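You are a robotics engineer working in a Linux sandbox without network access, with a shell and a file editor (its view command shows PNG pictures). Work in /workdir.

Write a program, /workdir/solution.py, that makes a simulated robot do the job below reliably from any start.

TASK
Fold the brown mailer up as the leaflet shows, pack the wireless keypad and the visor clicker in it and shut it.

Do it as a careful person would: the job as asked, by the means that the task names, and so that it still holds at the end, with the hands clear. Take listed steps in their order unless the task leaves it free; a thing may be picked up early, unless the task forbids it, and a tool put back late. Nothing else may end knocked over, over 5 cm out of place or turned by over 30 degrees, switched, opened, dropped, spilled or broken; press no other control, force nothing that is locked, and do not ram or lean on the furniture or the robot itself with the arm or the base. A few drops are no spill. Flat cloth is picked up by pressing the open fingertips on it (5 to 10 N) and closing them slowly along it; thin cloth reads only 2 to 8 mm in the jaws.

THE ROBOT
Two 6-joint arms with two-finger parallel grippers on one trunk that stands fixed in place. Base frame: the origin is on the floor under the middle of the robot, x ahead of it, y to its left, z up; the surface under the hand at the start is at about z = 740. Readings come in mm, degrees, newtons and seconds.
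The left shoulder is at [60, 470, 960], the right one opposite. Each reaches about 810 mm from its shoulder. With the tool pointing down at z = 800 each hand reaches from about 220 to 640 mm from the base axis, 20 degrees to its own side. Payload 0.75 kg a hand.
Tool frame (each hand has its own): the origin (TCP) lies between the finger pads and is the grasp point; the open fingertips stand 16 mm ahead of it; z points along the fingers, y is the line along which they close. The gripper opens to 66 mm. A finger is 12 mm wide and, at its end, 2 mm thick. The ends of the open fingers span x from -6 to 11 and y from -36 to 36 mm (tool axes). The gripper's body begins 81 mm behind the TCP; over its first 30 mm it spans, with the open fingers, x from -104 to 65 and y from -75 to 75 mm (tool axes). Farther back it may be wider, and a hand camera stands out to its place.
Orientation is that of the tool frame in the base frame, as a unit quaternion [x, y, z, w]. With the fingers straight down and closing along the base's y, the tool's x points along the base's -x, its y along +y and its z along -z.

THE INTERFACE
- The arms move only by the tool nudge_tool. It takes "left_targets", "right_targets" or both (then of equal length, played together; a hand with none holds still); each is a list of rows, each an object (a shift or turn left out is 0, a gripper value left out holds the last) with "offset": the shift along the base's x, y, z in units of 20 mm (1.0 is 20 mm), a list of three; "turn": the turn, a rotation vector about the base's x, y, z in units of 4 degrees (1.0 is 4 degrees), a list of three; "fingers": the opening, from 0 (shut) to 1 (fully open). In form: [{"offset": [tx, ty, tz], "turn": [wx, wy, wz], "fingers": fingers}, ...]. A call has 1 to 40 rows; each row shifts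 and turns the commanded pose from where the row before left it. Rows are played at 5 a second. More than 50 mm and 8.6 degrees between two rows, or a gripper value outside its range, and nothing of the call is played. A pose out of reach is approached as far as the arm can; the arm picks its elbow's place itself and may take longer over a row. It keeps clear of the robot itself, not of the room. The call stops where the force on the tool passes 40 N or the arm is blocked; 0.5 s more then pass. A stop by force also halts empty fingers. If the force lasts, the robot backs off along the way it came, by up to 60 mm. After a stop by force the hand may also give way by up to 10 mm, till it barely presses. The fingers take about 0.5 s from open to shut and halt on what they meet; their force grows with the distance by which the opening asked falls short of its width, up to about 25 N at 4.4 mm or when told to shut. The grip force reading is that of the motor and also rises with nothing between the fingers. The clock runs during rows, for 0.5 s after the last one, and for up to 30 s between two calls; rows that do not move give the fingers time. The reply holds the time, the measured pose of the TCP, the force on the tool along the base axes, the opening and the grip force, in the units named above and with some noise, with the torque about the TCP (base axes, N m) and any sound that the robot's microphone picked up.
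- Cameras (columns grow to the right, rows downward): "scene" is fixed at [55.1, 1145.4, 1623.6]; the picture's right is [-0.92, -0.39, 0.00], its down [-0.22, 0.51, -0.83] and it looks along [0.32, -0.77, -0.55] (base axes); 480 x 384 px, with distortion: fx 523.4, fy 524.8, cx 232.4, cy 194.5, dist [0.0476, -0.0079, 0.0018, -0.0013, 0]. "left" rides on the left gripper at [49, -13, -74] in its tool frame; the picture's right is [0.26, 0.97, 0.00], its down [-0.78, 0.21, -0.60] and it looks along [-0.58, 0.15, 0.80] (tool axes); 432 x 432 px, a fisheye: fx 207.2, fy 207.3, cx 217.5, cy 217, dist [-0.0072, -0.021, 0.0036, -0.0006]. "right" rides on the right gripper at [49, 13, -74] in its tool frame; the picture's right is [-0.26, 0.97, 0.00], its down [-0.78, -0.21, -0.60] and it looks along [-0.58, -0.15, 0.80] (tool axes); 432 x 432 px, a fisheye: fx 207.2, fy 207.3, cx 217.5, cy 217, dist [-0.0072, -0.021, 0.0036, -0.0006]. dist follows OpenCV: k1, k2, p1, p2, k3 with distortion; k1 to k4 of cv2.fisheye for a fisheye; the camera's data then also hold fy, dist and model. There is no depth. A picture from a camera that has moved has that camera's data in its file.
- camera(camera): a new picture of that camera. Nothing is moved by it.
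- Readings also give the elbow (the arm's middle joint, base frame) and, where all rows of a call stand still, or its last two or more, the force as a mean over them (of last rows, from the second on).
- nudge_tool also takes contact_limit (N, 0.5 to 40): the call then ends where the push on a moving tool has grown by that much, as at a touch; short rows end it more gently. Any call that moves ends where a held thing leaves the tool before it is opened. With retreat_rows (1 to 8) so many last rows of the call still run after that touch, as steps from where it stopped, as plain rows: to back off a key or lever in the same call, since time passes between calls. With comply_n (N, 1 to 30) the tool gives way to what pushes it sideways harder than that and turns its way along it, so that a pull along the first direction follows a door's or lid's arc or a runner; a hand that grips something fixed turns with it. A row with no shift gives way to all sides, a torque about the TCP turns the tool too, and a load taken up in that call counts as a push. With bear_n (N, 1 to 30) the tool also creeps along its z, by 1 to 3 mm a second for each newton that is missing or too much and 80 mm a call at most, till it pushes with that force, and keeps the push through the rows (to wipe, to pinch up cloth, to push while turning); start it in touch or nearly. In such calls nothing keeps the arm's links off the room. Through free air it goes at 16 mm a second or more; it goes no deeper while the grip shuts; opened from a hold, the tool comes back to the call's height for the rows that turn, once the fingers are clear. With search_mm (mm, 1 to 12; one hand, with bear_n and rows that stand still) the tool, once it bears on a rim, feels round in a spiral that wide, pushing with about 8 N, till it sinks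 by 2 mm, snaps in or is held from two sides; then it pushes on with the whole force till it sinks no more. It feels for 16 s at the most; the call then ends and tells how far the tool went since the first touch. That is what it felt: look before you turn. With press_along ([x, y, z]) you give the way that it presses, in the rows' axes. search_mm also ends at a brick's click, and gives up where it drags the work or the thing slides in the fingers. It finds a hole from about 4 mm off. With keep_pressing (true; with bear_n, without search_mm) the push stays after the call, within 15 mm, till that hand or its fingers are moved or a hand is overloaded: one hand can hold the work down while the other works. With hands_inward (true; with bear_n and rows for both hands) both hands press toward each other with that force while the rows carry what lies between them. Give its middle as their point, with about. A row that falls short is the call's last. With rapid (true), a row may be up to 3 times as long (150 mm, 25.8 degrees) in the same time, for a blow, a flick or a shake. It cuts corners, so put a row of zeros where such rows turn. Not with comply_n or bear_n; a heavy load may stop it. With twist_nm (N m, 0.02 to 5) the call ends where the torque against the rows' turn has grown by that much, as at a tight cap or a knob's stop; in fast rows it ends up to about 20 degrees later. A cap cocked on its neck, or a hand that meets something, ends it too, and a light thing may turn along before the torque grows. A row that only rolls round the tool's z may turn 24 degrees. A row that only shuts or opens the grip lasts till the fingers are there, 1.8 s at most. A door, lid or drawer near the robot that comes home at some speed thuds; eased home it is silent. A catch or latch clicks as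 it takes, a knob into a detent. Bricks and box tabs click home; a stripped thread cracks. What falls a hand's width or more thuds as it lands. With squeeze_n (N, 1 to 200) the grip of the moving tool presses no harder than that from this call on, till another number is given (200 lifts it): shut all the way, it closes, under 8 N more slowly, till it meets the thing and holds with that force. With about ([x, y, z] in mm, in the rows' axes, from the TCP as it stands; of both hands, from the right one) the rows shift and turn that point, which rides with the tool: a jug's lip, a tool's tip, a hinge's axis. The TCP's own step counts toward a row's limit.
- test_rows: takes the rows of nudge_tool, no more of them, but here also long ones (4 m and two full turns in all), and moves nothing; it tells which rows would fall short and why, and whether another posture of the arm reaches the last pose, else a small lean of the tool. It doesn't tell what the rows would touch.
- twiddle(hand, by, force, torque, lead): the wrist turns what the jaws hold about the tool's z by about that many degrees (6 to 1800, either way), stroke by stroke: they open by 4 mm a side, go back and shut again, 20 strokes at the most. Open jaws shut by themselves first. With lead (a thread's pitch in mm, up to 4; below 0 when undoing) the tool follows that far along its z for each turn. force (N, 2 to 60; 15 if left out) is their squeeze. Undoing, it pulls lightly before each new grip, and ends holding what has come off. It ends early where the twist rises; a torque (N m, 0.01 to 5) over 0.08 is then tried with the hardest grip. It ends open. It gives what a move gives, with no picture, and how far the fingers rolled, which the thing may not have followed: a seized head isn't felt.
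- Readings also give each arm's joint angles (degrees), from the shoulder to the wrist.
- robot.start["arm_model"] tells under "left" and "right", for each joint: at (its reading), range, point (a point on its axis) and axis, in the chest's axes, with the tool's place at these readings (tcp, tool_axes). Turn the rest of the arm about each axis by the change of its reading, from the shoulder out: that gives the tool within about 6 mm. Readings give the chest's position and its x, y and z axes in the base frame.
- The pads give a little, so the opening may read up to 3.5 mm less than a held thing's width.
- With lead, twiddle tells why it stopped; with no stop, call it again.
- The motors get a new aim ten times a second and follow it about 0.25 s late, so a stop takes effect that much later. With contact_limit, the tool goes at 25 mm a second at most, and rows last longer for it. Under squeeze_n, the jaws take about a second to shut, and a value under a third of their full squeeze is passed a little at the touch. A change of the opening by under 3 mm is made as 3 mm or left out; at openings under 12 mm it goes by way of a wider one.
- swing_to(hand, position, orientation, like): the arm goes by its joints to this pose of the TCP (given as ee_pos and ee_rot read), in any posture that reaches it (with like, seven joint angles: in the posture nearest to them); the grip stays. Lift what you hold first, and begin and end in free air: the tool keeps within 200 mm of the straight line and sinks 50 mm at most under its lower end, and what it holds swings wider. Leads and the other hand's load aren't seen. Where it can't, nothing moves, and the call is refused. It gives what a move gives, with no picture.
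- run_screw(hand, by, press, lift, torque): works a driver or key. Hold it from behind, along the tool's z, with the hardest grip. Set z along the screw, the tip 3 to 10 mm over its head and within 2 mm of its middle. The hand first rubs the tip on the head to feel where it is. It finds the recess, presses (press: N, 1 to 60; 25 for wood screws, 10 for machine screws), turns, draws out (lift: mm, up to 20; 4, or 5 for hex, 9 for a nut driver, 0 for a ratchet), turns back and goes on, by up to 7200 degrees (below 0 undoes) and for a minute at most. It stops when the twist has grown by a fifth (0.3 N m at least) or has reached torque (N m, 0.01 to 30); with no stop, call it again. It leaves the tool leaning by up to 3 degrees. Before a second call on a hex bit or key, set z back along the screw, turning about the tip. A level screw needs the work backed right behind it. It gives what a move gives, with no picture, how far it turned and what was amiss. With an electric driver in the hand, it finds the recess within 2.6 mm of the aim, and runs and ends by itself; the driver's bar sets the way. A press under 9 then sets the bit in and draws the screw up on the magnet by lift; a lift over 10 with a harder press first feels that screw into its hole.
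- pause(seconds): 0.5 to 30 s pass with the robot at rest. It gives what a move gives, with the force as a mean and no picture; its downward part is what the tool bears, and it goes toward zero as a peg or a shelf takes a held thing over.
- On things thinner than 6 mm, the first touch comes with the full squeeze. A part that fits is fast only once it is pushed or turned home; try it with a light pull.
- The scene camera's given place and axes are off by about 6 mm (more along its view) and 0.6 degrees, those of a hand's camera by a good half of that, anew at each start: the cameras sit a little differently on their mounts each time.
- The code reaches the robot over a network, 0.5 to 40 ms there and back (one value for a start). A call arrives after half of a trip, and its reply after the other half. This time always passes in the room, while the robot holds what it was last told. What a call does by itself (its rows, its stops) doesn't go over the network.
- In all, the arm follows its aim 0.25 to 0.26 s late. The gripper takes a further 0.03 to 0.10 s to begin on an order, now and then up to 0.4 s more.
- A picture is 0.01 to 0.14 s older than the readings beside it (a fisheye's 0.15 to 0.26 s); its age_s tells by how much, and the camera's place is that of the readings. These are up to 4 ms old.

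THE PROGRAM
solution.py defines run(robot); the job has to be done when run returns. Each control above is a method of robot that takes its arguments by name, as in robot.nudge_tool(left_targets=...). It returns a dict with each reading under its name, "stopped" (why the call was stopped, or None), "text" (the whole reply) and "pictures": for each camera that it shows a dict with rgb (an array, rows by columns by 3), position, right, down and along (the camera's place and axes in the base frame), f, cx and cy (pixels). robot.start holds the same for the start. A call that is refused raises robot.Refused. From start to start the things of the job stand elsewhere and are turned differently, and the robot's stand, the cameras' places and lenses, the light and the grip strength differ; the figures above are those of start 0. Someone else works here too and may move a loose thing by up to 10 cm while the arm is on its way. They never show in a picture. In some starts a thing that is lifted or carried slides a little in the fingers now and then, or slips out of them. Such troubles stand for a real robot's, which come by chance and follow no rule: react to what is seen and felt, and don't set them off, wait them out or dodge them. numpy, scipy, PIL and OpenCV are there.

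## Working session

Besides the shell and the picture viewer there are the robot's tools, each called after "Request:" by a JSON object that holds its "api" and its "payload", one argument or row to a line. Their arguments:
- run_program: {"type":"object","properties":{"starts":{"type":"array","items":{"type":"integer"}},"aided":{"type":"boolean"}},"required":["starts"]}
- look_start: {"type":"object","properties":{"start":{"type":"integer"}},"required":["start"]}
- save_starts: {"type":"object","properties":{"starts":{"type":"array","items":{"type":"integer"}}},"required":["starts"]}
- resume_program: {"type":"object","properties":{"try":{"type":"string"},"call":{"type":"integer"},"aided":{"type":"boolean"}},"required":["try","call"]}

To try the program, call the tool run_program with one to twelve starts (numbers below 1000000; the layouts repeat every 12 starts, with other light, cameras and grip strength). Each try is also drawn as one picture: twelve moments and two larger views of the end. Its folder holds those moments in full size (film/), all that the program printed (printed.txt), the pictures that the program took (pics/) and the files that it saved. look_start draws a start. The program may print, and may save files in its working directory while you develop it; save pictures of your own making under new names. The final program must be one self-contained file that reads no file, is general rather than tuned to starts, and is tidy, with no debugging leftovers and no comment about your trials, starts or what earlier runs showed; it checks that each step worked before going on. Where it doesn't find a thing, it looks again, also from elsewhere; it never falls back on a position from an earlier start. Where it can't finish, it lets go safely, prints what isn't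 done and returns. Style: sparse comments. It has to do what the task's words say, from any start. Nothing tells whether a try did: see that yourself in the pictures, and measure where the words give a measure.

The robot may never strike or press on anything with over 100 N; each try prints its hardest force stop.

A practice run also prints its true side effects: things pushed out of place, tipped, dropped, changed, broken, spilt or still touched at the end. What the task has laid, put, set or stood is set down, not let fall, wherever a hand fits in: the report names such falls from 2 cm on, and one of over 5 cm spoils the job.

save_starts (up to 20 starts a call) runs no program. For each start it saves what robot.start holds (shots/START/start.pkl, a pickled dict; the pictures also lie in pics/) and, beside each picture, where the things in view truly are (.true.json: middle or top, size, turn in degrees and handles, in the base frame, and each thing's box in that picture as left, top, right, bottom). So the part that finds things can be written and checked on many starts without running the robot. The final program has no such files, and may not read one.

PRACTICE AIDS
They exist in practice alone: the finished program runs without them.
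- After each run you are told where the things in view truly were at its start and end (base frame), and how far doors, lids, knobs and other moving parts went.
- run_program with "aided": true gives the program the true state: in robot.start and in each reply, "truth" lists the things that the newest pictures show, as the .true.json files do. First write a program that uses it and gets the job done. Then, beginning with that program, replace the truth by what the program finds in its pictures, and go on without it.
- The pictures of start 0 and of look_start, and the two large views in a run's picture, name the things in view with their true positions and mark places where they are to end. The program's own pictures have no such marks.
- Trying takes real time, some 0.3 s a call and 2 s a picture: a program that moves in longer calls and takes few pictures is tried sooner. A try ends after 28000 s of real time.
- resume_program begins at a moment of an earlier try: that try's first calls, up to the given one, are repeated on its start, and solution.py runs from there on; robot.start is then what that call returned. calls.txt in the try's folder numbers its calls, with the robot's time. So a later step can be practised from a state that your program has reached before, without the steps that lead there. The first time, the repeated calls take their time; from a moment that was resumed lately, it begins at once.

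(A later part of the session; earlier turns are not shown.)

```bash
cd /workdir; cat src/i_find.py src/k_move.py
```

```text
# ------------------------------------------------ finding things on the table

CELL = 4.0
GRID_X, GRID_Y = np.arange(40, 1100, CELL), np.arange(-720, 900, CELL)
GRID = np.stack(np.meshgrid(GRID_X, GRID_Y, [TABLE], indexing="ij"), -1)[:, :, 0]
LEAFLET = Solid((0, -210, 210, -97, 97), (265, -210, 210, -3, 3), step=20.0)
ROUND_LEAFLET = Solid((0, -218, 218, -105, 105), (273, -218, 218, -9, 9), step=20.0)

# Size, and the print on the top face as patches of (x, y, width, length, grey).
ITEMS = {"clicker": ((40, 72, 17), [(0, 0, 39, 71, 0.25), (0, 21.5, 27, 12.5, 0.9), (0, 5, 27, 12.5, 0.9), (0, -23, 27, 5, 0.63)]),
         "keypad": ((46, 114, 18), [(0, 0, 46, 114, 1.0), (0, 45.5, 30, 5, 0.75), (0, -39, 35, 12, 0.22), (0, -39, 22, 5.5, 0.7)]
                    + [(x, y, *key) for x in (-12.5, 0, 12.5) for y in (26.7, 11.7, -3.3, -18.3) for key in ((10, 11, 0.22), (4.5, 6.5, 0.75))])}
LEAST_LIKENESS = {"clicker": 0.73, "keypad": 0.57}
MIDDLE_OF_KEYS = {"clicker": 13.25, "keypad": 4.2}


def from_above(view, layer, points, dark=0.36):
    """A layer of a picture at points in the room, and where the picture shows them."""
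    pixels = view.project(points)
    steep = unit(view.T[:3, 3] - points)[..., 2] > 0.3
    return view.sample(layer, pixels), view.inside(pixels, 6) & steep & (view.sample(view.light, pixels) > dark * view.white)


def patch(x, y, radius, cell, z=0.0):
    steps = np.arange(-radius, radius + 0.1, cell)
    return np.stack(np.meshgrid(x + steps, y + steps, [TABLE + z], indexing="ij"), -1)[:, :, 0]


def correlate(image, kernel):
    return cv2.filter2D(image.astype(np.float32), -1, kernel.astype(np.float32), borderType=cv2.BORDER_CONSTANT)


def middle_value(layers, seen):
    """The median over the pictures that show each point, and how many do."""
    count = np.sum(seen, 0)
    ranked = np.sort(np.where(seen, layers, 1e6), 0)
    low, high = [np.take_along_axis(ranked, np.maximum(k, 0)[None], 0)[0] for k in ((count - 1) // 2, count // 2)]
    return (low + high) / 2 * (count > 0), count


def guess_blank(view):
    """The place at which the flat blank best covers what is brown in a picture."""
    warm, seen = from_above(view, view.warm, GRID[::2, ::2])
    brown = np.where(seen, np.clip((warm - np.percentile(warm[seen], 30)) / 0.06 - 1, -1, 1), 0)
    best = (-np.inf, None)
    for yaw in range(-180, 180, 5):
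        shape = np.zeros((81, 81), np.uint8)
        for _, _, _, outline in PANELS.values():
            cv2.fillConvexPoly(shape, (outline @ rot(2, yaw)[:2, :2].T / (2 * CELL) + 40.5)[:, ::-1].astype(int), 1)
        kernel = 1.7 * shape - 0.7 * cv2.dilate(shape, np.ones((7, 7)))
        score = correlate(brown, kernel) * (norm(GRID[::2, ::2, :2], axis=2) < 650)
        i, j = np.unravel_index(score.argmax(), score.shape)
        best = max(best, (score[i, j] / np.abs(kernel).sum(), (GRID_X[2 * i], GRID_Y[2 * j], yaw)))
    return best


def off_blank(M, points):
    """How far points lie outside the flat blank."""
    xy = at(inv(M), points)[..., :2]
    return -np.max([depth_in(outline, xy) for _, _, _, outline in PANELS.values()], 0)


def find_table(views, M):
    """The outline of the table top, and the place of the leaflet that takes a bite out of it."""
    away, tints, seens = off_blank(M, GRID), [], []
    for view in views:
        tint, seen = from_above(view, np.log(view.smooth + 5) @ np.float32([1, -1.5, 0.5]), GRID)
        ring = seen & (away > 12) & (away < 60)
        if ring.sum() > 200:
            tints.append(tint - np.median(tint[ring]))
            seens.append(seen)
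    tint, count = middle_value(tints, seens)
    free = cv2.morphologyEx(((np.abs(tint) < 0.026) & (count > 0)).astype(np.uint8), cv2.MORPH_OPEN, np.ones((5, 5)))
    labels = cv2.connectedComponents(free)[1]
    free = np.isin(labels, labels[(away < 30) & (labels > 0)])
    corners = GRID[free][:, :2]
    outline = corners[ConvexHull(corners).vertices]
    free |= away < 10
    bite = ~free & (depth_in(outline, GRID[..., :2]) > 12)
    best, window = (-np.inf, None), patch(0, 0, 260, CELL)
    for yaw in np.arange(-180, 0, 1.5):
        out = (np.abs(window @ rot(2, yaw))[..., :2] - LEAFLET.high[:2]).max(-1)
        score = correlate(bite, out < 0) + correlate(free, np.where(out < 0, -1.0, out < 20))
        i, j = np.unravel_index(score.argmax(), score.shape)
        best = max(best, (score[i, j], (GRID_X[i], GRID_Y[j], yaw)))
    return outline, on_table(*best[1])


def weigh(view, table, things, middle):
    """Marks in a half-size picture what must be card and what cannot be. The robot is dark, and counts as neither."""
    pixels = np.stack(np.meshgrid(*[np.arange(0, n, 2) for n in view.light.shape[::-1]]), -1)
    eye, rays = view.T[:3, 3], view.rays(pixels)
    ground = eye + rays * (TABLE - eye[2]) / np.minimum(rays[..., 2:], -1e-6)
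    brown = np.clip((view.warm[::2, ::2] - view.neutral - 0.06) / 0.025, -1, 1)
    lit = cv2.erode(np.uint8(view.light > 0.36 * view.white), np.ones((3, 3)))[::2, ::2]
    view.evidence = np.where(brown > 0, depth_in(table, ground[..., :2]) > 0, lit) * brown * view.inside(pixels)
    view.evidence *= min(norm(middle - eye) / view.focus[0] / 1.4, 1.2) ** 2  # a view from close by is not to outweigh the others
    for solid, T in things:
        hidden = cv2.fillConvexPoly(np.zeros(brown.shape), cv2.convexHull(np.int32(view.project(at(T, solid.points)) / 2)), 1)
        view.evidence[(hidden > 0) & ((brown > 0) | (solid is not ROUND_LEAFLET))] = 0


def printed(name, xy, blur):
    """The grey of an item's top face, and of the table round it."""
    grey = np.full(xy.shape[:-1], 0.6)
    for x, y, w, h, tone in ITEMS[name][1]:
        share = np.clip(0.5 - (np.abs(xy - (x, y)) - (w / 2, h / 2)) / (2 * blur), 0, 1).prod(-1)
        grey += share * (tone - grey)
    return grey


def likeness(name, view, place, cell=1.5):
    """How well a picture shows an item's print at a place (x, y, yaw, height), whatever shadows lie on it."""
    P = np.stack(np.meshgrid(*[np.arange(2 - n / 2, n / 2 - 1.9, cell) for n in ITEMS[name][0][:2]], [place[3]]), -1)[:, :, 0]
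    light, seen = from_above(view, view.light, at(on_table(*place[:3]), P), 0)
    a, b = [gaussian_filter(grey, 1 / cell) / gaussian_filter(grey, 17 / cell) for grey in (light + 5, printed(name, P[..., :2], 1.5))]
    return np.corrcoef(a.ravel(), b.ravel())[0, 1] if seen.all() and light.std() > 1 else 0.0


def seek_item(name, views, points):
    """The best matches for an item, either way round, in a grid of points at the height of its top."""
    cell, (w, h, _) = points[1, 0, 0] - points[0, 0, 0], ITEMS[name][0]
    layers, seens = zip(*[from_above(view, view.light / view.white, points, 0.12) for view in views])
    light, count = middle_value(layers, seens)
    found, window = [], patch(0, 0, 72, cell)
    for yaw in range(-180, 180, 8):
        xy = (window @ rot(2, yaw))[..., :2]
        mask = (np.abs(xy) < (w / 2 + 6, h / 2 + 6)).all(-1)
        kernel = printed(name, xy, cell)
        kernel = unit(((kernel - kernel[mask].mean()) * mask).ravel()).reshape(mask.shape)
        spread = correlate(light ** 2, mask) - correlate(light, mask) ** 2 / mask.sum()
        score = correlate(light, kernel) / np.sqrt(np.abs(spread) + 1e-3 * mask.sum()) * (count > 0)
        i, j = np.unravel_index(score.argmax(), score.shape)
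        found.append((score[i, j], (*points[i, j, :2], yaw)))
    best = max(found)[1]
    return [best] + [max(f for f in found if low < abs(wrap(f[1][2] - best[2])) <= low + 90)[1] for low in (40, 130)]


def find_item(name, views, around=None, radius=150, raised=0.0):
    """An item's place (x, y, yaw) on the table, or None."""
    z = ITEMS[name][0][2] + raised

    def fitted(first):
        scores = np.array([likeness(name, view, (*first, z), 3) for view in views])
        best = [views[k] for k in np.argsort(-scores)[:3] if scores[k] >= min(0.8 * scores.max(), scores.max())]
        fit = minimize(lambda x: -np.mean([likeness(name, view, (*x, z)) for view in best]), first, method="Nelder-Mead",
                       options={"initial_simplex": first + 3 * np.tri(4, 3, -1), "xatol": 0.2, "fatol": 0.002})
        return -fit.fun, tuple(fit.x)

    score, place = max(map(fitted, seek_item(name, views, GRID + z * UP if around is None else patch(*around[:2], radius, 2.5, z))))
    turned = (*at(on_table(*place), (0, 2 * MIDDLE_OF_KEYS[name], 0))[:2], place[2] + 180)
    score, place = max((score, place), fitted(turned))
    print('item', name, np.array(place), round(score, 2))  # DEV
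    return place if score > LEAST_LIKENESS[name] else None


# ------------------------------------------- moving the blank and the items

SPOT = np.array([388.0, -22.0, -91.0])  # where both arms reach all of the blank's flaps
OUTLINE = RIM_POINT[::3]
SLIDE_POINTS = (125, 0), (70, -10), (112, 85), (100, 178), (40, 175)
BARE_SPOT = {"clicker": -11.0, "keypad": 42.0}  # where, along its top, an item has no keys

# A point of the crease, the flap's way and length, the angle that it is lifted to, the hand's stance, push and pace.
BACK_HOOK = (99, HALF_Y, 0), (0, 1, 0), 58, 40, (0, -90), 14, 6
FRONT_HOOK = (-22, -HALF_Y, 0), (0, -1, 0), 61, 58, (0, -90), 14, 6
SIDE_HOOK = (HALF_X, 0, 0), (1, 0, 0), 126.5, 48, (0, 90), 8, 16


def low_hand_points():
    """Where the hands come close to the table while they fold."""
    poses = [fork_pose(0, 66, x, 44) for x in (150, 110, 72)]
    poses += [hook_pose(crease, way, stance, 0, length + 12) for crease, way, length, _, stance, *_ in (BACK_HOOK, FRONT_HOOK, SIDE_HOOK)]
    P = np.vstack([surface(hand_parts(T, 66)) for T in poses])
    P = P[P[:, 2] < 27] * (1, 1, 0)
    return np.vstack([P, P[np.abs(P[:, 1]) < 50] * (-1, 1, 1)])


def outward(hand, point, tilt, swivel=0.0, roll=0.0):
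    """The tool, leaning away from its shoulder."""
    return lean(tilt, heading(point - shoulder(hand)) + swivel * SIDE[hand], roll * SIDE[hand])


def nearer_hand(place):
    return min(HANDS, key=lambda hand: norm(place[:3, 3] - shoulder(hand)))


def grip_pose(name, flip, pitch, cant=0.0, along=0.0, depth=11.0):
    """The tool across an item's width, in the item's frame."""
    R = rot(1, cant) @ rot(2, 90 + flip) @ DOWN @ rot(1, pitch)
    return tip_at(rot(2, flip) @ (0, along, ITEMS[name][0][2] - depth), R)


class Mover(Watcher):
    """Making room to work."""

    held = None  # the item that was last picked up, and the shape of the grip

    def on_top(self, points):
        return depth_in(self.table, points[..., :2])

    def work_spot(self):
        """The place near the ideal one that is best for the leaflet and the table's edges."""
        leaflet = self.obstacles["leaflet"][1]
        elbowroom = np.array([(x, 135, 110) for x in range(-330, 331, 30)])
        crease, way, length, top, stance, *_ = BACK_HOOK
        farthest = hook_pose(crease, way, stance, top, length + 7)
        ear = surface(hand_parts(ear_pose({"back": 73, "right back ear": 0}, "right back ear", (-16, -10, -45)), 0)) * (-1, 1, 1)

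        def cost(shift):
            M = on_table(*(SPOT + shift))
            card, arms, hand = [LEAFLET.gap(leaflet, at(M, P)) for P in (OUTLINE, elbowroom, ear)]
            walls = self.on_top(at(M, [(-84, 0, 0), (84, 0, 0), (0, -40, 0)])).min()
            fork = self.on_top(at(M, [(150, 100, 0), (190, 180, 0)])).min()
            q = self.hands["right"].solve(M @ farthest)
            elbow = 0 if q is None else q[2]
            short = np.maximum([(20 - card) / 4, (10 - arms) / 18, (16 - hand) / 5, (45 - walls) / 15, (30 - fork) / 15, (36 - elbow) / 5], 0)
            return (short ** 2).sum() + (np.divide(shift, (13, 28, 2.5)) ** 2).sum()

        return on_table(*(SPOT + min(product(range(-18, 15, 4), range(-24, 43, 6), (-4, -2, 0, 2)), key=cost)))

    def slide_path(self, target):
        """Places of the blank on its way to a target, clear of the leaflet and well on the table."""
        leaflet, ts = self.obstacles["leaflet"][1], np.linspace(0, 1, 17)

        def path(bulge):
            return [shifted(between(self.M, target, t), sin(180 * t) * bulge) for t in ts]

        def cost(bulge):
            places = path(bulge)[1:-1]
            gap = min(LEAFLET.gap(leaflet, at(M, OUTLINE)) for M in places)
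            support = min(self.on_top(at(M, (0, 30, 0))) for M in places)
            return norm(bulge) + 8 * max(15 - gap, 0) + 3 * max(60 - support, 0)

        return path(min((rot(2, a) @ (r, 0, 0) for r in (0, 20, 40, 70) for a in range(0, 360, 45)), key=cost))

    def slide(self, path):
        """Drags the flat blank with a fingertip of each hand."""
        H, places, offers = self.hands, path[::4], {}
        self.employ("right")
        for h in HANDS:
            room, offers[h] = self.room(h, []), []
            cards = [P[P[:, 2] > TABLE + 9] for P in (card_points(unfold(M, self.angles)) for M in places)]
            for xy, tilt, swivel, roll in stances(SLIDE_POINTS, (20, 33, 45), (0, 35), (0, 30, -30)):
                point = np.array([SIDE[h] * xy[0], xy[1], CARD])
                R = outward(h, at(places[2], point), tilt, swivel, roll)
                poses = [tip_against(at(M, point), -UP, R) for M in places]
                flat = abs(cast(self.frames(), at(self.M, point + 300 * UP), -UP[None])[0][0] - 300) < 4
                if flat and min(self.on_top(at(M, point)) for M in places) > 15 and all(H[h].solve(T, 5) is not None for T in poses):
                    parts = [arm_parts(H[h], H[h].solve(T), 0) for T in poses]
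                    if min(*map(room, parts), *map(gap_to, parts, cards)) > 8 and abs(R[2, 1]) < 0.5:
                        offers[h].append((point, R, parts))
        for pair in stances(*[range(len(offers[h])) for h in HANDS]):
            (a, _, left), (b, _, right) = grips = [offers[h][i] for h, i in zip(HANDS, pair)]
            if norm(a - b) > 160 and all(gap_between(A, B) > 20 for A, B in zip(left, right)):
                break
        else:
            raise Trouble("the hands cannot slide the mailer")
        print('slide', a, b, pair)  # DEV
        for h, (point, R, _) in zip(HANDS, grips):
            self.bear(h, self.planned(tip_against(at(self.M, point), -UP, R)), 15)
        start = {h: H[h].target for h in HANDS}
        steps = path[1:] if self.astray(path[-1], 50, 15) else path[4::4]
        tips = {h: np.array([at(M @ inv(self.M) @ start[h], TIP) for M in [self.M] + steps]) for h in HANDS}
        H.run({h: H.joint_path(h, [tip_at(tip, start[h][:3, :3]) for tip in tips[h][1:]]) for h in HANDS}, 2,
              {h: 6 * unit(np.diff(tips[h], axis=0)) - 15 * UP for h in HANDS})
        for _ in range(2):
            misses = {h: (tips[h][-1] - at(H[h].T, TIP)) * (1, 1, 0) for h in HANDS}
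            pushes = {h: H[h].push * (1, 1, 0) + 0.7 * (H[h].stiffness() @ misses[h]) * (1, 1, 0) for h in HANDS}
            H.run({h: [H[h].goal] for h in HANDS}, 2, {h: [f * min(1, 12 / norm(f)) - 15 * UP] for h, f in pushes.items()})
        print('  slid', [at(H[h].T, TIP) - tips[h][-1] for h in HANDS])  # DEV
        self.M = path[-1]
        for h in HANDS:
            self.let_go(h)
        self.park(*HANDS)

    def make_room(self):
        """Brings the blank to where it can be folded, setting aside what lies in the way."""
        target = self.work_spot()
        print('spot', target[:2, 3], round(heading(target[:, 0]), 1))  # DEV
        for tries in range(8):
            self.see_blank()
            there = not self.astray(target, *np.multiply((7, 2), max(1, tries / 2.5)))
            path = [self.M] if there else self.slide_path(target)
            if not self.clear(path):
                if there:
                    self.spot = target
                    return self.see()
                self.slide(path)
        raise Trouble("the mailer cannot be brought within reach")

    def clear(self, path):
        """Sets aside the items that the blank or the hands would meet. Returns whether there were any."""
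        busy = np.vstack([card_points(unfold(M, {}))[::2] for M in path] + [at(path[-1], low_hand_points())])
        busy[:, 2], views, moved = TABLE + 5, [self.hands.look(h) for h in HANDS], False
        for name in ITEMS:
            place = find_item(name, views, self.whereabouts(name)[:2, 3])
            if place is not None:
                self.note(name, place)
            if BLOCKS[name].gap(self.whereabouts(name), busy) < 9:
                self.set_aside(name, busy)
                moved = True
        return moved

    def grips(self, name, place, hand, shapes):
        """The ways in which a hand can take an item that lies at a place."""
        arm, room, card = self.hands[hand], self.room(hand), card_points(self.frames())
        for shape in shapes:
            T = place @ grip_pose(name, *shape)
            q, above = arm.solve(T, 5), arm.solve(shifted(T, 65 * UP), 4)
            if q is not None and above is not None and q[2] > 20:
                parts = arm_parts(arm, q, 66)
                if min(room(parts), gap_to(parts[2:], card), gap_to(parts[:2], card)) > 3:
                    yield shape

    def pick(self, name, hand, shapes):
        """Lifts an item off the table. Returns the shape of the grip."""
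        H, width = self.hands, ITEMS[name][0][0]
        for _ in range(8):
            place = self.whereabouts(name)
            del self.obstacles[name]
            shape = next(self.grips(name, place, hand, shapes), None)
            self.obstacles[name] = BLOCKS[name], place
            if shape is None:
                self.draw_near(name, hand)
                continue
            H.grip(hand, 66.0)
            self.travel(hand, H[hand].solve(shifted(place @ grip_pose(name, *shape), 65 * UP)))
            H.settle(hand, 3.0, 2)
            self.note(name, find_item(name, [H.look(hand)], place[:2, 3]))
            now = self.obstacles.get(name, (None, None))[1]
            if now is None or norm((now - place)[:2, 3]) > 12 or abs(heading((inv(place) @ now)[:, 0])) > 8:
                continue
            T = now @ grip_pose(name, *shape)
            H.move(hand, shifted(T, 22 * UP))
            H.settle(hand, 1.5, 3)
            H.move(hand, T, 6)
            H.settle(hand, 1.5, 2)
            H.grip(hand, 0.0)
            H.move(hand, shifted(T, 12 * UP), 6)
            if abs(H[hand].width + 1.5 - width) < 4.5:
                H[hand].load = [(self.obstacles.pop(name)[0], inv(grip_pose(name, shape[0], shape[1], 0, *shape[3:])))]
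                self.held = name, shape
                return shape
            H.move(hand, T, 6)
            H.grip(hand, 66.0)
            H.move(hand, shifted(T, 50 * UP))
        raise Trouble(f"the {name} cannot be picked up")

    def carry(self, hand, name, T):
        """Takes a held item to a pose of the tool. Returns whether it is still held."""
        H = self.hands
        H.move(hand, shifted(H[hand].target, 25 * UP), 8)
        self.travel(hand, H.joint_path(hand, [T])[0])
        if H.grip(hand, 0.0) < ITEMS[name][0][0] - 8:
            H[hand].load = []
        return bool(H[hand].load)

    def set_aside(self, name, busy):
        hand = nearer_hand(self.whereabouts(name))
        self.pick(name, hand, stances((0, 180), (0, 12, -12, 24, -24), (0, 8, -8)))
        self.put_down(hand, busy)
        self.park(hand)

    def put_down(self, hand, busy=np.zeros((0, 3))):
        """Sets the item in a hand on a free part of the table."""
        H, (name, shape) = self.hands, self.held
        block, others, start = BLOCKS[name], surface(list(self.obstacles.values())), H[hand].target[:2, 3]
        busy, spots = np.vstack([busy, card_points(self.frames())]), []
        busy[:, 2] = TABLE + 5
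        for x, y, yaw in product(range(230, 680, 12), range(-500, 600, 12), range(0, 180, 30)):
            place = on_table(x, y, yaw)
            far = norm(place[:2, 3] - shoulder(hand)[:2])
            if far < 600 and self.on_top(place[:3, 3]) > 30:
                gap = min(block.gap(place, busy[norm(busy - place[:3, 3], axis=1) < 95]), block.gap(place, others) - 10)
                if gap > 11:
                    overhang = max(-self.on_top(at(place, block.points)).min(), -20)
                    spots.append((norm(place[:2, 3] - start) - 9 * gap + 5 * overhang + 4 * max(far - 550, 0), (x, y, yaw)))
        shapes = [(flip, shape[1], 0, *shape[3:]) for flip in (0, 180)]
        spot, shape = next(((spot, shape) for _, spot in sorted(spots) for shape in self.bare_grips(name, on_table(*spot), hand, shapes)),
                           (None, shape))
        T = H[hand].target if spot is None else on_table(*spot) @ grip_pose(name, *shape)
        print('aside', name, spot, shape)  # DEV
        if spot is None or self.carry(hand, name, shifted(T, 30 * UP)):
            H.move(hand, shifted(T, 5 * UP), 6)
            H.touch(hand)
            self.release(hand, 66.0)
            H.move(hand, shifted(T, 50 * UP))
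            self.note(name, spot)

    def bare_grips(self, name, place, hand, shapes):
        load, self.hands[hand].load = self.hands[hand].load, []
        found = list(self.grips(name, place, hand, shapes))
        self.hands[hand].load = load
        return found

    def release(self, hand, opening):
        self.hands.press(hand, 0)
        self.hands.grip(hand, opening)
        self.hands[hand].load = []

    def draw_near(self, name, hand):
        """Drags an item by its top to where a hand can take it."""
        H, place, block = self.hands, self.whereabouts(name), BLOCKS[name]
        point, start = at(place, (0, BARE_SPOT[name], block.high[2])), place[:3, 3]
        del self.obstacles[name]
        things = np.vstack([surface(list(self.obstacles.values())), card_points(self.frames())])
        now = block.gap(place, things)
        shapes = stances((0, 180), (0, 12, -12))
        for r, way in product(range(40, 260, 20), range(0, 360, 15)):
            step = rot(2, way) @ (r, 0, 0)
            if (self.on_top(start + step) > 45 and all(block.gap(shifted(place, t * step), things) > min(now, 12) - 1 for t in (0.3, 0.6, 1))
                    and all(any(self.grips(name, shifted(place, t * step) @ pose(R=rot(2, a)), hand, shapes)) for t, a in ((0.8, 0), (1, 15), (1, -15)))):
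                break
        else:
            raise Trouble(f"the {name} is out of reach")

        def plan(*stance):
            return [(self.planned(tip_against(point + t * step, -UP, outward(hand, point, *stance))), {}) for t in (0, 0.5, 1)]

        first, _, last = plan(*self.choose(hand, stances((30, 42, 54, 10, 62, -18), (0, 25, -25), (0, 25, -25)), plan, enough=12))
        print('draw', name, step)  # DEV
        self.bear(hand, first[0], 5)
        H.move(hand, shifted(H[hand].target, step), 8)
        self.let_go(hand)
        self.obstacles[name] = block, shifted(place, step)
```

```bash
cd /workdir; cat src/m_pack.py src/m_shut.py src/z_run.py src/g_world.py
```

```text
# ----------------------------------------------------------------- packing
# The upright lid leaves room for the hand only if it leans to the front and sets an item down toward the back.
# The items end side by side, clear of where the wings and the tuck come down.

# An item's middle, its slant, the height of its lower edge, and how far to the right of its middle it is held.
PACKING = {"clicker": (-30, 10, 18.5, 6, 0), "keypad": (6, 30, 26, 3, 17)}


def packing_pose(name, hand):
    (x, y, slant, lift, _), half = PACKING[name], ITEMS[name][0][0] / 2
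    return pose((x, y - half, CARD + lift), rot(0, slant)) @ pose((0, half, 0), rot(2, 90 * SIDE[hand]))


def nudge_pose(x, y, z):
    """The shut fingers inside the box, turned so that the hand clears both the lid and the front wall."""
    return tip_at(np.array([x, y, z]), lean(np.interp(y, (-20, 50), (6, 35)), 90, 180))


class Packer(Builder):
    """Putting the items into the box."""

    def bring_near(self):
        """Slides the box to where both hands reach round its lid."""
        corners = np.c_[PANELS["floor"][3], np.zeros(4)]
        hand = surface(hand_parts(shifted(wing_pose({"back": 90, "right wing": 0}, (-20, -10, 0)), (30, 12, 0)), 0)) * (-1, 1, 1)

        def cost(xy):
            M = on_table(*xy, -90)
            short = 8 - self.on_top(at(M, corners)).min(), 20 - LEAFLET.gap(self.obstacles["leaflet"][1], at(M, hand))
            return norm((xy[0] - 340, 0.7 * (xy[1] + 5))) + 3 * np.maximum(short, 0).sum()

        self.spot, self.bending = on_table(*min(product(range(325, 400, 5), range(-40, 30, 5)), key=cost), -90), ()
        for _ in range(3):
            if self.astray(self.spot, 10, 3):
                self.move_to(self.spot)

    def put_in(self, name):
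        """Carries an item into the box and lets go of it there. Returns the hand."""
        H, hand = self.hands, nearer_hand(self.whereabouts(name))
        along, out = -SIDE[hand] * PACKING[name][4], rot(0, PACKING[name][2]) @ UP
        self.park(OTHER[hand])
        shape = self.pick(name, hand, stances((0, 180), (0, 12, -12), (0, 8, -8), (along,), (8.0,)))
        T = packing_pose(name, hand) @ grip_pose(name, 0, shape[1], 0, along, 8.0)
        if self.carry(hand, name, self.M @ shifted(T, 85 * out)):
            H.settle(hand, 2.0, 3)
            self.see(parked=False)
            H.move(hand, self.M @ shifted(T, 22 * out), 8)
            H.settle(hand, 1.0, 3)
            H.move(hand, self.M @ T, 4)
            H.grip(hand, ITEMS[name][0][0] + 4.0)
            H[hand].load = []
            H.move(hand, self.M @ shifted(T, 25 * out), 5)
            H.move(hand, self.M @ shifted(T, 85 * out))
        return hand

    def see_inside(self, name, hand):
        """Looks for an item in the box, from more than one place if need be. Returns whether it is there."""
        H = self.hands
        self.contents.pop(name, None)
        H.grip(hand, 66.0)
        for aside in (None, (0, 0, 15), (25, -10, 25), (-25, -10, 25)):
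            if aside:
                self.travel(hand, H.joint_path(hand, [self.M @ shifted(nudge_pose(PACKING[name][0], 0, 95), aside)])[0])
            self.see(parked=False)
            place = find_item(name, [H.look(hand)], self.M[:2, 3], 90, CARD)
            place = None if place is None else inv(self.M) @ shifted(on_table(*place), CARD * UP)
            if place is not None and abs(place[0, 3]) < HALF_X and abs(place[1, 3]) < HALF_Y:
                self.contents[name] = place
                return True
        return False

    def shove(self, hand, x, first, last, back):
        """Sweeps the shut fingers along the floor, toward the front or the back."""
        self.park(OTHER[hand])
        self.employ(hand)
        x *= SIDE[hand]
        self.reach(hand, nudge_pose(x, first, 28), back)
        self.go(hand, [nudge_pose(x, y, 11) for y in np.linspace(first, last, 6)], 4)
        self.go(hand, [nudge_pose(x, last + 7 * np.sign(first - last), 20), nudge_pose(x, -4, 95)])

    def pack(self, name):
        hand = "left" if name == "clicker" else "right"
        self.begin(hand)
        if name in self.obstacles or not self.see_inside(name, hand):
            if not self.see_inside(name, self.put_in(name)):
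                raise Trouble(f"the {name} is not in the box")
        for _ in range(2):
            x, y = self.contents[name][:2, 3]
            print('  packed', name, x, y)  # DEV
            if name == "clicker" and y > -18:
                self.shove(hand, x, min(y + 37, 48), 2.5, rot(0, 32) @ (0, 0, 60))
            elif name == "keypad" and 5 < y < 25:
                self.shove(hand, max(x, 23), y - 37, 2, 60 * UP)
            else:
                break
            if not self.see_inside(name, hand):
                raise Trouble(f"the {name} is not to be seen in the box")


# ------------------------------------------- the wings, the tuck and the lid

def twist_pose(lid, tuck, slant, r=27.0, depth=25.0):
    """The right hand, coming from the side, with the tuck between its fingers."""
    F = unfold(np.eye(4), {"back": 90, "lid": lid, "tuck": tuck})["tuck"]
    return F @ tip_at(np.array([72 - depth, 227 + r, CARD / 2]), aim((-cos(slant), -sin(slant), 0), (0, 0, -1)))


# The lid's and the tuck's angle, the tool's slant to the front and to the side, and the gap from its rear finger to the lid.
CLOSE = np.array([(0, 65, 0, 34, 30), (8, 85, 0, 32, 16), (20, 100, 2, 28, 10), (38, 113, 9, 23, 6), (58, 116, 21, 18, 3),
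                  (71, 108, 29, 16, 0)], float)
SHUT_X = -20.0


def tip_corner(R):
    return np.array([8.0 if R[2, 0] < 0 else -3.0, 0, 16])


def corner_pose(lid, tuck, slant, pitch, gap, more=0.0, roll=0.0, r=31.0):
    """The pose and opening astride the tuck's crease, with one fingertip on the tuck and the other toward the lid."""
    F, across = unfold(np.eye(4), {"back": 90, "lid": lid, "tuck": tuck}), rot(0, slant)[:, 1]
    tip, face, R = at(F["tuck"], (SHUT_X, 227 + r, 0)), F["lid"][:3, 2], rot(0, slant) @ lean(pitch + more, 180, roll)
    opening = min((F["lid"][:3, 3] - tip) @ face / (across @ face) + gap, 66)
    return tip_at(tip + across * opening / 2, R, tip_corner(R)), opening


def lid_pose(lid, slant, opening, r, more=0.0, roll=0.0):
    """The hand with its rear fingertip on the lid."""
    R = rot(0, slant) @ lean(CLOSE[-1, 3] + more, 180, roll)
    tip = at(unfold(np.eye(4), {"back": 90, "lid": lid})["lid"], (SHUT_X, 117.5 + r, 0))
    return tip_at(tip - rot(0, slant)[:, 1] * opening / 2, R, tip_corner(R))


class Shutter(Packer):
    """Steps six and seven of the leaflet."""

    def hold_box(self, hand, *creases):
        """Frees a hand to work on the lid while the other holds the floor beside the items."""
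        self.begin(hand, "lid", *creases)
        if not self.hands[self.holder].holding:
            self.park(*HANDS)
            place = {"right": (35, -19, 30, 14, 193), "left": (-32, -16, 4, 90, 180)}[hand]
            self.hold(*place, 16, [(SIDE[hand] * x, y) for x, y in ((0, 0), (6, -3), (-5, 6), (13, -8))], [{"tuck": 116}] * ("tuck" in creases))
            self.see("lid", *creases)

    def tuck(self):
        H, hand, top = self.hands, "right", 116
        if self.angle("tuck") > 52:
            return
        self.hold_box(hand, "tuck")
        lid, first = self.angle("lid"), self.angle("tuck")
        slant, = self.choose(hand, stances((25, 18, 32, 10)), lambda s: [(twist_pose(0, a, s), {"tuck": a}) for a in (first, 60, top)], 3.0, ["tuck"])
        T = twist_pose(lid, first, slant)
        self.reach(hand, T @ pose((0, 0, -42)), (15, 0, 0), 40.0)
        self.go(hand, [T])
        print('  tuck grip', H.grip(hand, 0.0))  # DEV
        self.go(hand, [twist_pose(lid * (1 - t), first + t * (top - first), slant) for t in np.linspace(0.1, 1, 14)])
        self.snap('twisted')  # DEV
        self.wait(CREEP)
        self.go(hand, [twist_pose(0, a, slant) for a in np.linspace(top, 68, 7)])
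        H.grip(hand, 30.0)
        self.go(hand, [twist_pose(0, 68, slant) @ pose((0, 0, -55))])
        self.angles.update(lid=0.0, tuck=64.0)
        self.see("lid", "tuck")
        if self.angle("tuck") <= 52:
            raise Trouble("the tuck does not stay bent")

    def wing(self, hand):
        name, top = "right wing", 151
        if hand + " wing" in self.done:
            return
        self.hold_box(hand, name)
        self.strokes[hand + " wing"] += 1
        now, first = self.mirrored(self.angles), self.angle(name)

        def push(angle, *change):
            return wing_pose({**now, name: angle}, change)

        def face(angle):
            return unfold(np.eye(4), {**now, name: angle})[name][:3, 2]

        def plan(*change):
            return [(shifted(push(first, *change), back - 9 * face(first)), {})] + [(push(a, *change), {name: a}) for a in (first, 50, 100, top)]

        back = np.array([30, 0, 0]) - 3 * face(first)
        change = self.choose(hand, stances((0, -10, -20, 8), (0, -10, 10), (0, -30, 30)), plan, 0.0, [name])
        self.reach(hand, shifted(push(first, *change), -9 * face(first)), back)
        angles = np.linspace(first, top, 20)
        self.go(hand, [push(a, *change) for a in angles], 8, [face(a) * min(a / 15, 4) for a in angles])
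        self.snap('wing')  # DEV
        self.wait(CREEP)
        self.go(hand, [push(a, *change) for a in np.linspace(top, 62, 9)] + [shifted(push(62, *change), (30, 0, 0))])
        self.angles[self.named(name)] = 90.0
        self.see(name, "lid", closely=True)
        if not self.stays(name, 84, 70):
            raise Trouble(f"the {hand} wing does not stay bent")
        self.done.add(hand + " wing")

    def back_up(self):
        """Sets the holding hand's fingers behind the back wall, so that the box cannot slide away."""
        def plan(x, *stance):
            return [(behind({"back": 90}, "back", (x, HALF_Y + 42), lean(*stance)), {})]

        options = stances((-35, -45), (63, 55, 72), (-30, -24, -18), (-45, 45, 0))
        T = plan(*self.choose(self.holder, options, plan, 0.0, ["back"]))[0][0]
        self.reach(self.holder, shifted(T, (0, 7, 0)), (-15, 12, 12))
        self.go(self.holder, [shifted(T, (0, 1, 0))])

    def check_wings(self, lid, tuck):
        """A wing that lands on its wall stops the lid, and the box gives way instead; both are then bent anew."""
        M = self.M
        self.angles.update(lid=lid, tuck=tuck)
        self.see("lid", "tuck", parked=False)
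        if self.angle("lid") < 30 and self.astray(M, 10, 4):
            self.done -= {"left wing", "right wing"}
            raise Trouble("a wing catches on its wall")
        self.M = M

    def close(self):
        """Guides the tuck in behind the front wall with one finger, then presses the lid home with the other."""
        H, hand = self.hands, self.worker
        table = CLOSE.copy()
        table[0, 1] = self.angle("tuck")
        table[:, 0] = np.maximum(table[:, 0], self.angle("lid"))
        table[1:, 2:4] = [[np.interp(lid, CLOSE[:, 0], column) for column in CLOSE.T[2:4]] for lid in table[1:, 0]]
        rows = [row_at(table, u) for u in np.linspace(0, 5, 21)]

        def plan(*stance):
            return [(corner_pose(*row, *stance)[0], {"lid": row[0], "tuck": row[1]}) for row in rows[::4]]

        stance = self.choose(hand, stances((0, 7, -7), (0, 180)), plan, 44.0, ["lid", "tuck"], 0.0)
        poses, openings = zip(*[corner_pose(*row, *stance) for row in rows])
        self.reach(hand, shifted(poses[0], 8 * UP), 20 * UP, openings[0])
        self.trace(hand, poses[:15], openings[:15])
        self.check_wings(*rows[14][:2])
        self.trace(hand, poses[15:], openings[15:])
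        self.snap('shut')  # DEV
        lid, _, slant = rows[-1][:3]
        tip = at(poses[-1], tip_corner(poses[-1][:3, :3])) + rot(0, slant)[:, 1] * openings[-1] / 2
        r = norm(tip[1:] - (HALF_Y, WALL + CARD / 2))
        rows = np.linspace((lid, slant, openings[-1]), (lid + 5, 0, 66), 6)[1:]
        self.trace(hand, [lid_pose(*row, r, *stance) for row in rows], list(rows[:, 2]))
        self.snap('handed')  # DEV
        self.trace(hand, [lid_pose(a, 0, 66, r, *stance) for a in np.linspace(lid + 8, 94, 4)], most=12)
        self.snap('pressed')  # DEV
        if at(self.planned(H[hand].T), TIP)[2] > WALL + 8:
            raise Trouble("the lid does not go down")
        self.wait(12)
        self.go(hand, [shifted(self.planned(H[hand].target), 70 * UP)])
        self.angles.update(lid=90.0, tuck=90.0)

    def shut(self):
        for hand in HANDS if self.angle("lid") < 14 else ():
            self.wing(hand)
        self.park(*HANDS)
        self.begin("left" if self.spot[1, 3] > -35 else "right", "lid", "tuck")
        self.see("lid", "tuck")
        self.back_up()
        self.close()
        self.go(self.holder, [shifted(self.planned(self.hands[self.holder].target), (-15, 20, 25))])
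        self.park(*HANDS)
        self.wait(10)
        self.see("lid", "tuck", closely=True, unsure=True)
        if self.angle("lid") < 78:
            raise Trouble("the lid does not stay shut")


# ----------------------------------------------------------- the whole job

class Job(Shutter):
    """The steps in their order, each tried again if it fails."""

    def steps(self):
        return [("find the things", self.survey),
                ("bring the mailer within reach", self.make_room),
                ("raise the back wall", self.back_wall),
                ("raise the front wall", self.front_wall),
                ("turn the left ears in", self.ears, "left"),
                ("turn the right ears in", self.ears, "right"),
                ("roll the right side wall in", self.side_wall, "right"),
                ("roll the left side wall in", self.side_wall, "left"),
                ("bring the box near", self.bring_near),
                ("pack the clicker", self.pack, "clicker"),
                ("pack the keypad", self.pack, "keypad"),
                ("fold the left wing", self.wing, "left"),
                ("fold the tuck", self.tuck),
                ("fold the right wing", self.wing, "right"),
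                ("shut the lid", self.shut)]

    def back_off(self, hand):
        """Lets go of the card and draws a hand back the roomiest way."""
        H, arm = self.hands, self.hands[hand]
        H.press(hand, 0)
        pinching = not arm.load and arm.opening < arm.width - 1
        H.grip(hand, min(arm.width + 25, 66) if pinching else arm.opening, squeeze_n=200)
        room, card, T, length = self.room(hand), card_points(self.frames()), arm.target, 70 if pinching else 50

        def gap(way):
            path = [arm.solve(shifted(T, share * length * way)) for share in (0.25, 0.5, 0.75, 1)]
            return -np.inf if any(q is None for q in path) else sum(min(room(p), gap_to(p, card)) for p in (arm_parts(arm, q) for q in path))

        mixes = ((0, 1, 0), (1, 1, 0), (1, 0, 0), (1, 1, 1), (0.3, 0, 1))[:2 if pinching else None]
        way = max((unit(a * UP - b * T[:3, 2] + c * SIDE[hand] * self.M[:3, 0]) for a, b, c in mixes), key=gap)
        if gap(way) > -np.inf:
            H.move(hand, shifted(T, length * way), 8)

    def recover(self):
        """Frees the hands, whatever they were doing, and looks at the mailer anew."""
        H = self.hands
        if self.table is None:
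            return
        for hand in sorted(HANDS, key=lambda h: h != self.worker):
            if H[hand].target[2, 3] < TABLE + 200 or gap_to(arm_parts(H[hand], H[hand].goal), card_points(self.frames())) < 15:
                self.back_off(hand)
        creases = [self.named(name) for name in self.bending]
        if self.spot is not None:
            try:
                self.see(*creases, unsure=True, parked=False)
            except Trouble as trouble:
                print("Looking again:", trouble)
        for hand in HANDS:
            if H[hand].load:
                self.put_down(hand)
        self.park(*HANDS)
        if self.spot is not None:
            self.see(*creases, closely=True, unsure=True)

    def attempt(self, what, step, *args):
        """Returns whether a step could be done."""
        for tries in range(6):
            try:
                if tries:
                    self.recover()
                step(*args)
                return True
            except (Trouble, self.hands.robot.Refused) as trouble:
                print(f"Trying to {what}: {trouble}")
                self.failed(trouble)  # DEV
        return False

    def work(self):
        steps = self.steps()
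        while steps and self.attempt(*steps[0]):
            del steps[0]
        if steps:
            self.attempt("let go", self.recover)
            print("Not done:", "; ".join(what for what, *_ in steps))
        else:
            print("The keypad and the clicker are packed and the mailer is shut.")


def run(robot):
    Job(Hands(robot)).work()


# ---------------------------------------------------- moving in free air

PLATE_X, PLATE_Z = 188.0, 850.0
PARK = np.array([25, 5, 95, 0, 75, 25.0])
LOOKOUTS = np.array([(235, -40, 225), (85, -88, 245)], float)  # the right hand's, in the mailer's frame


class World:
    """What is known of the table top, and ways through it."""

    def __init__(self, hands):
        self.hands = hands
        self.M, self.angles = None, {}
        self.obstacles = {}
        self.contents = {}  # the packed items' poses in the mailer's frame
        self.spot = None  # where the mailer belongs, once it has been brought there

    def frames(self, **more):
        return unfold(self.M, {**self.angles, **more})

    def room(self, hand, other=None):
        """A function that gives the clearance of a posture from the furniture and the other arm."""
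        arm, mate = self.hands[hand], self.hands[OTHER[hand]]
        fixed = list(self.obstacles.values()) + (arm_parts(mate, mate.goal) if other is None else other)
        fixed += [(BLOCKS[name], self.M @ place) for name, place in self.contents.items()]
        points = surface(fixed)

        def clearance(parts):
            P = surface(parts)
            plate = np.maximum(P[:, 0] - PLATE_X, P[:, 2] - PLATE_Z).min()
            return min(plate, surface(parts[2:])[:, 2].min() - TABLE, gap_to(parts, points), gap_to(fixed, P))

        return clearance

    def lookout(self, hand, k=0):
        """A posture from which a hand's camera sees the whole mailer."""
        arm, room, card = self.hands[hand], self.room(hand), card_points(self.frames())
        for shift in ((0, 0, 0), (0, -30, 10), (35, 0, 10), (30, -40, 30), (-40, -40, 30)) * (self.spot is not None):
            eye, middle = at(self.M, np.array([LOOKOUTS[k] + shift, (70, -33, 0)]) * (SIDE[hand], 1, 1))
            q = arm.solve(pose(eye, aim(middle - eye, (0, 1, 0))), 4)
            if q is not None and min(room(arm_parts(arm, q, 66)), gap_to(arm_parts(arm, q, 66), card)) > 22:
                return q
        return PARK

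    def clearance(self, hand):
        """A function that gives the clearance of a posture from everything."""
        arm, room, card = self.hands[hand], self.room(hand), card_points(self.frames())

        def clearance(q):
            parts = arm_parts(arm, q)
            return min(room(parts), gap_to(parts, card), surface(parts[:2])[:, 2].min() - TABLE)

        return clearance

    def way_out(self, hand, q, margin=14.0):
        """Postures that lead from one in a tight place to one with room, by the roomiest of some straight ways."""
        arm, clearance = self.hands[hand], self.clearance(hand)
        T, best, most = arm.pose_at(q), [q], min(clearance(q), 0) - 3
        for up, back, x, y in product((1, 0), (0, 1), (0, -0.35, 0.35), (0, -0.5, -1.1, 0.4)) if clearance(q) < margin else ():
            way, path, gaps = up * UP - back * T[:3, 2] + self.M[:3, :2] @ (x, y), [q], []
            for far in range(8, 130, 8) if way.any() else ():
                path.append(arm.solve(shifted(T, far * unit(way))))
                gaps.append(-np.inf if path[-1] is None else clearance(path[-1]))
                worth = min(np.add(gaps, 3.0 * 0.5 ** np.arange(len(gaps)))) - far / 60
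                if worth < most or path[-1] is None:
                    break
                if gaps[-1] > margin + 3:
                    best, most = path, worth
                    break
        return best

    def route(self, hand, start, q, margin):
        """Postures that lead to one through free air, or None. Two trees of them grow till they meet."""
        arm, clearance = self.hands[hand], self.clearance(hand)

        def apart(a, b):
            return np.abs((b - a) * (9, 9, 7, 3, 4, 2)).sum()

        def free(a, b):
            n = int(apart(a, b) / 14) + 1
            for t in sorted(np.arange(1, n + 1) / n, key=lambda t: (t * 8) % 1):
                p = a + t * (b - a)
                if clearance(p) < min([margin] + [gap - 2 + 0.15 * apart(p, end) for end, gap in ends]):
                    return False
            return True

        def near(q):
            T = arm.pose_at(q)
            way = rng.uniform(0, 90) * UP - rng.uniform(0, 70) * T[:3, 2] + rng.normal(0, min(tries * 1.5, 45), 3)
            return arm.solve(shifted(T, way * rng.choice((0.4, 1))))

        rng, ends = np.random.default_rng(0), [(end, clearance(end)) for end in (start, q)]
        if free(start, q):
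            return [q]
        forth, back = [[start]], [[q]]
        for tries in range(160):
            mine, theirs = (forth, back) if tries % 2 == 0 else (back, forth)
            branch = mine[rng.integers(len(mine))]
            via = near(branch[-1])
            if via is not None and tries > 12 and rng.random() < 0.4:
                via += rng.random() * (PARK - via) * (1, 1, 1, 1, 1, 0)
            if via is not None and free(branch[-1], via):
                mine.append(branch + [via])
                link = next((other for other in theirs[:1] + theirs[:0:-1][:5] if free(via, other[-1])), None)
                if link:
                    return (mine[-1] + link[::-1] if mine is forth else link + mine[-1][::-1])[1:]
        return None

    def travel(self, hand, q, margin=14.0, still=0):
        H, arm = self.hands, self.hands[hand]
        arm.lag += 0.25 * (LAG - arm.lag)
        out, into = [arm.goal], [q]
        route = self.route(hand, arm.goal, q, margin) or self.route(hand, arm.goal, q, 7.0)
        if not route:
            out, into = self.way_out(hand, arm.goal), self.way_out(hand, q)[::-1]
            route = self.route(hand, out[-1], into[0], 10.0) or self.route(hand, out[-1], into[0], 1.0)
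        if not route:
            raise Trouble(f"the {hand} hand finds no free way")
        legs = [H.arc(hand, b, a) + [b] for a, b in zip(out[-1:] + route, route)]  # a row at rest keeps a corner from being cut
        H.run({hand: out[1:] + sum(legs, []) + into[1:]}, still)
        if arm.lost:
            H.swing(hand, q)
```

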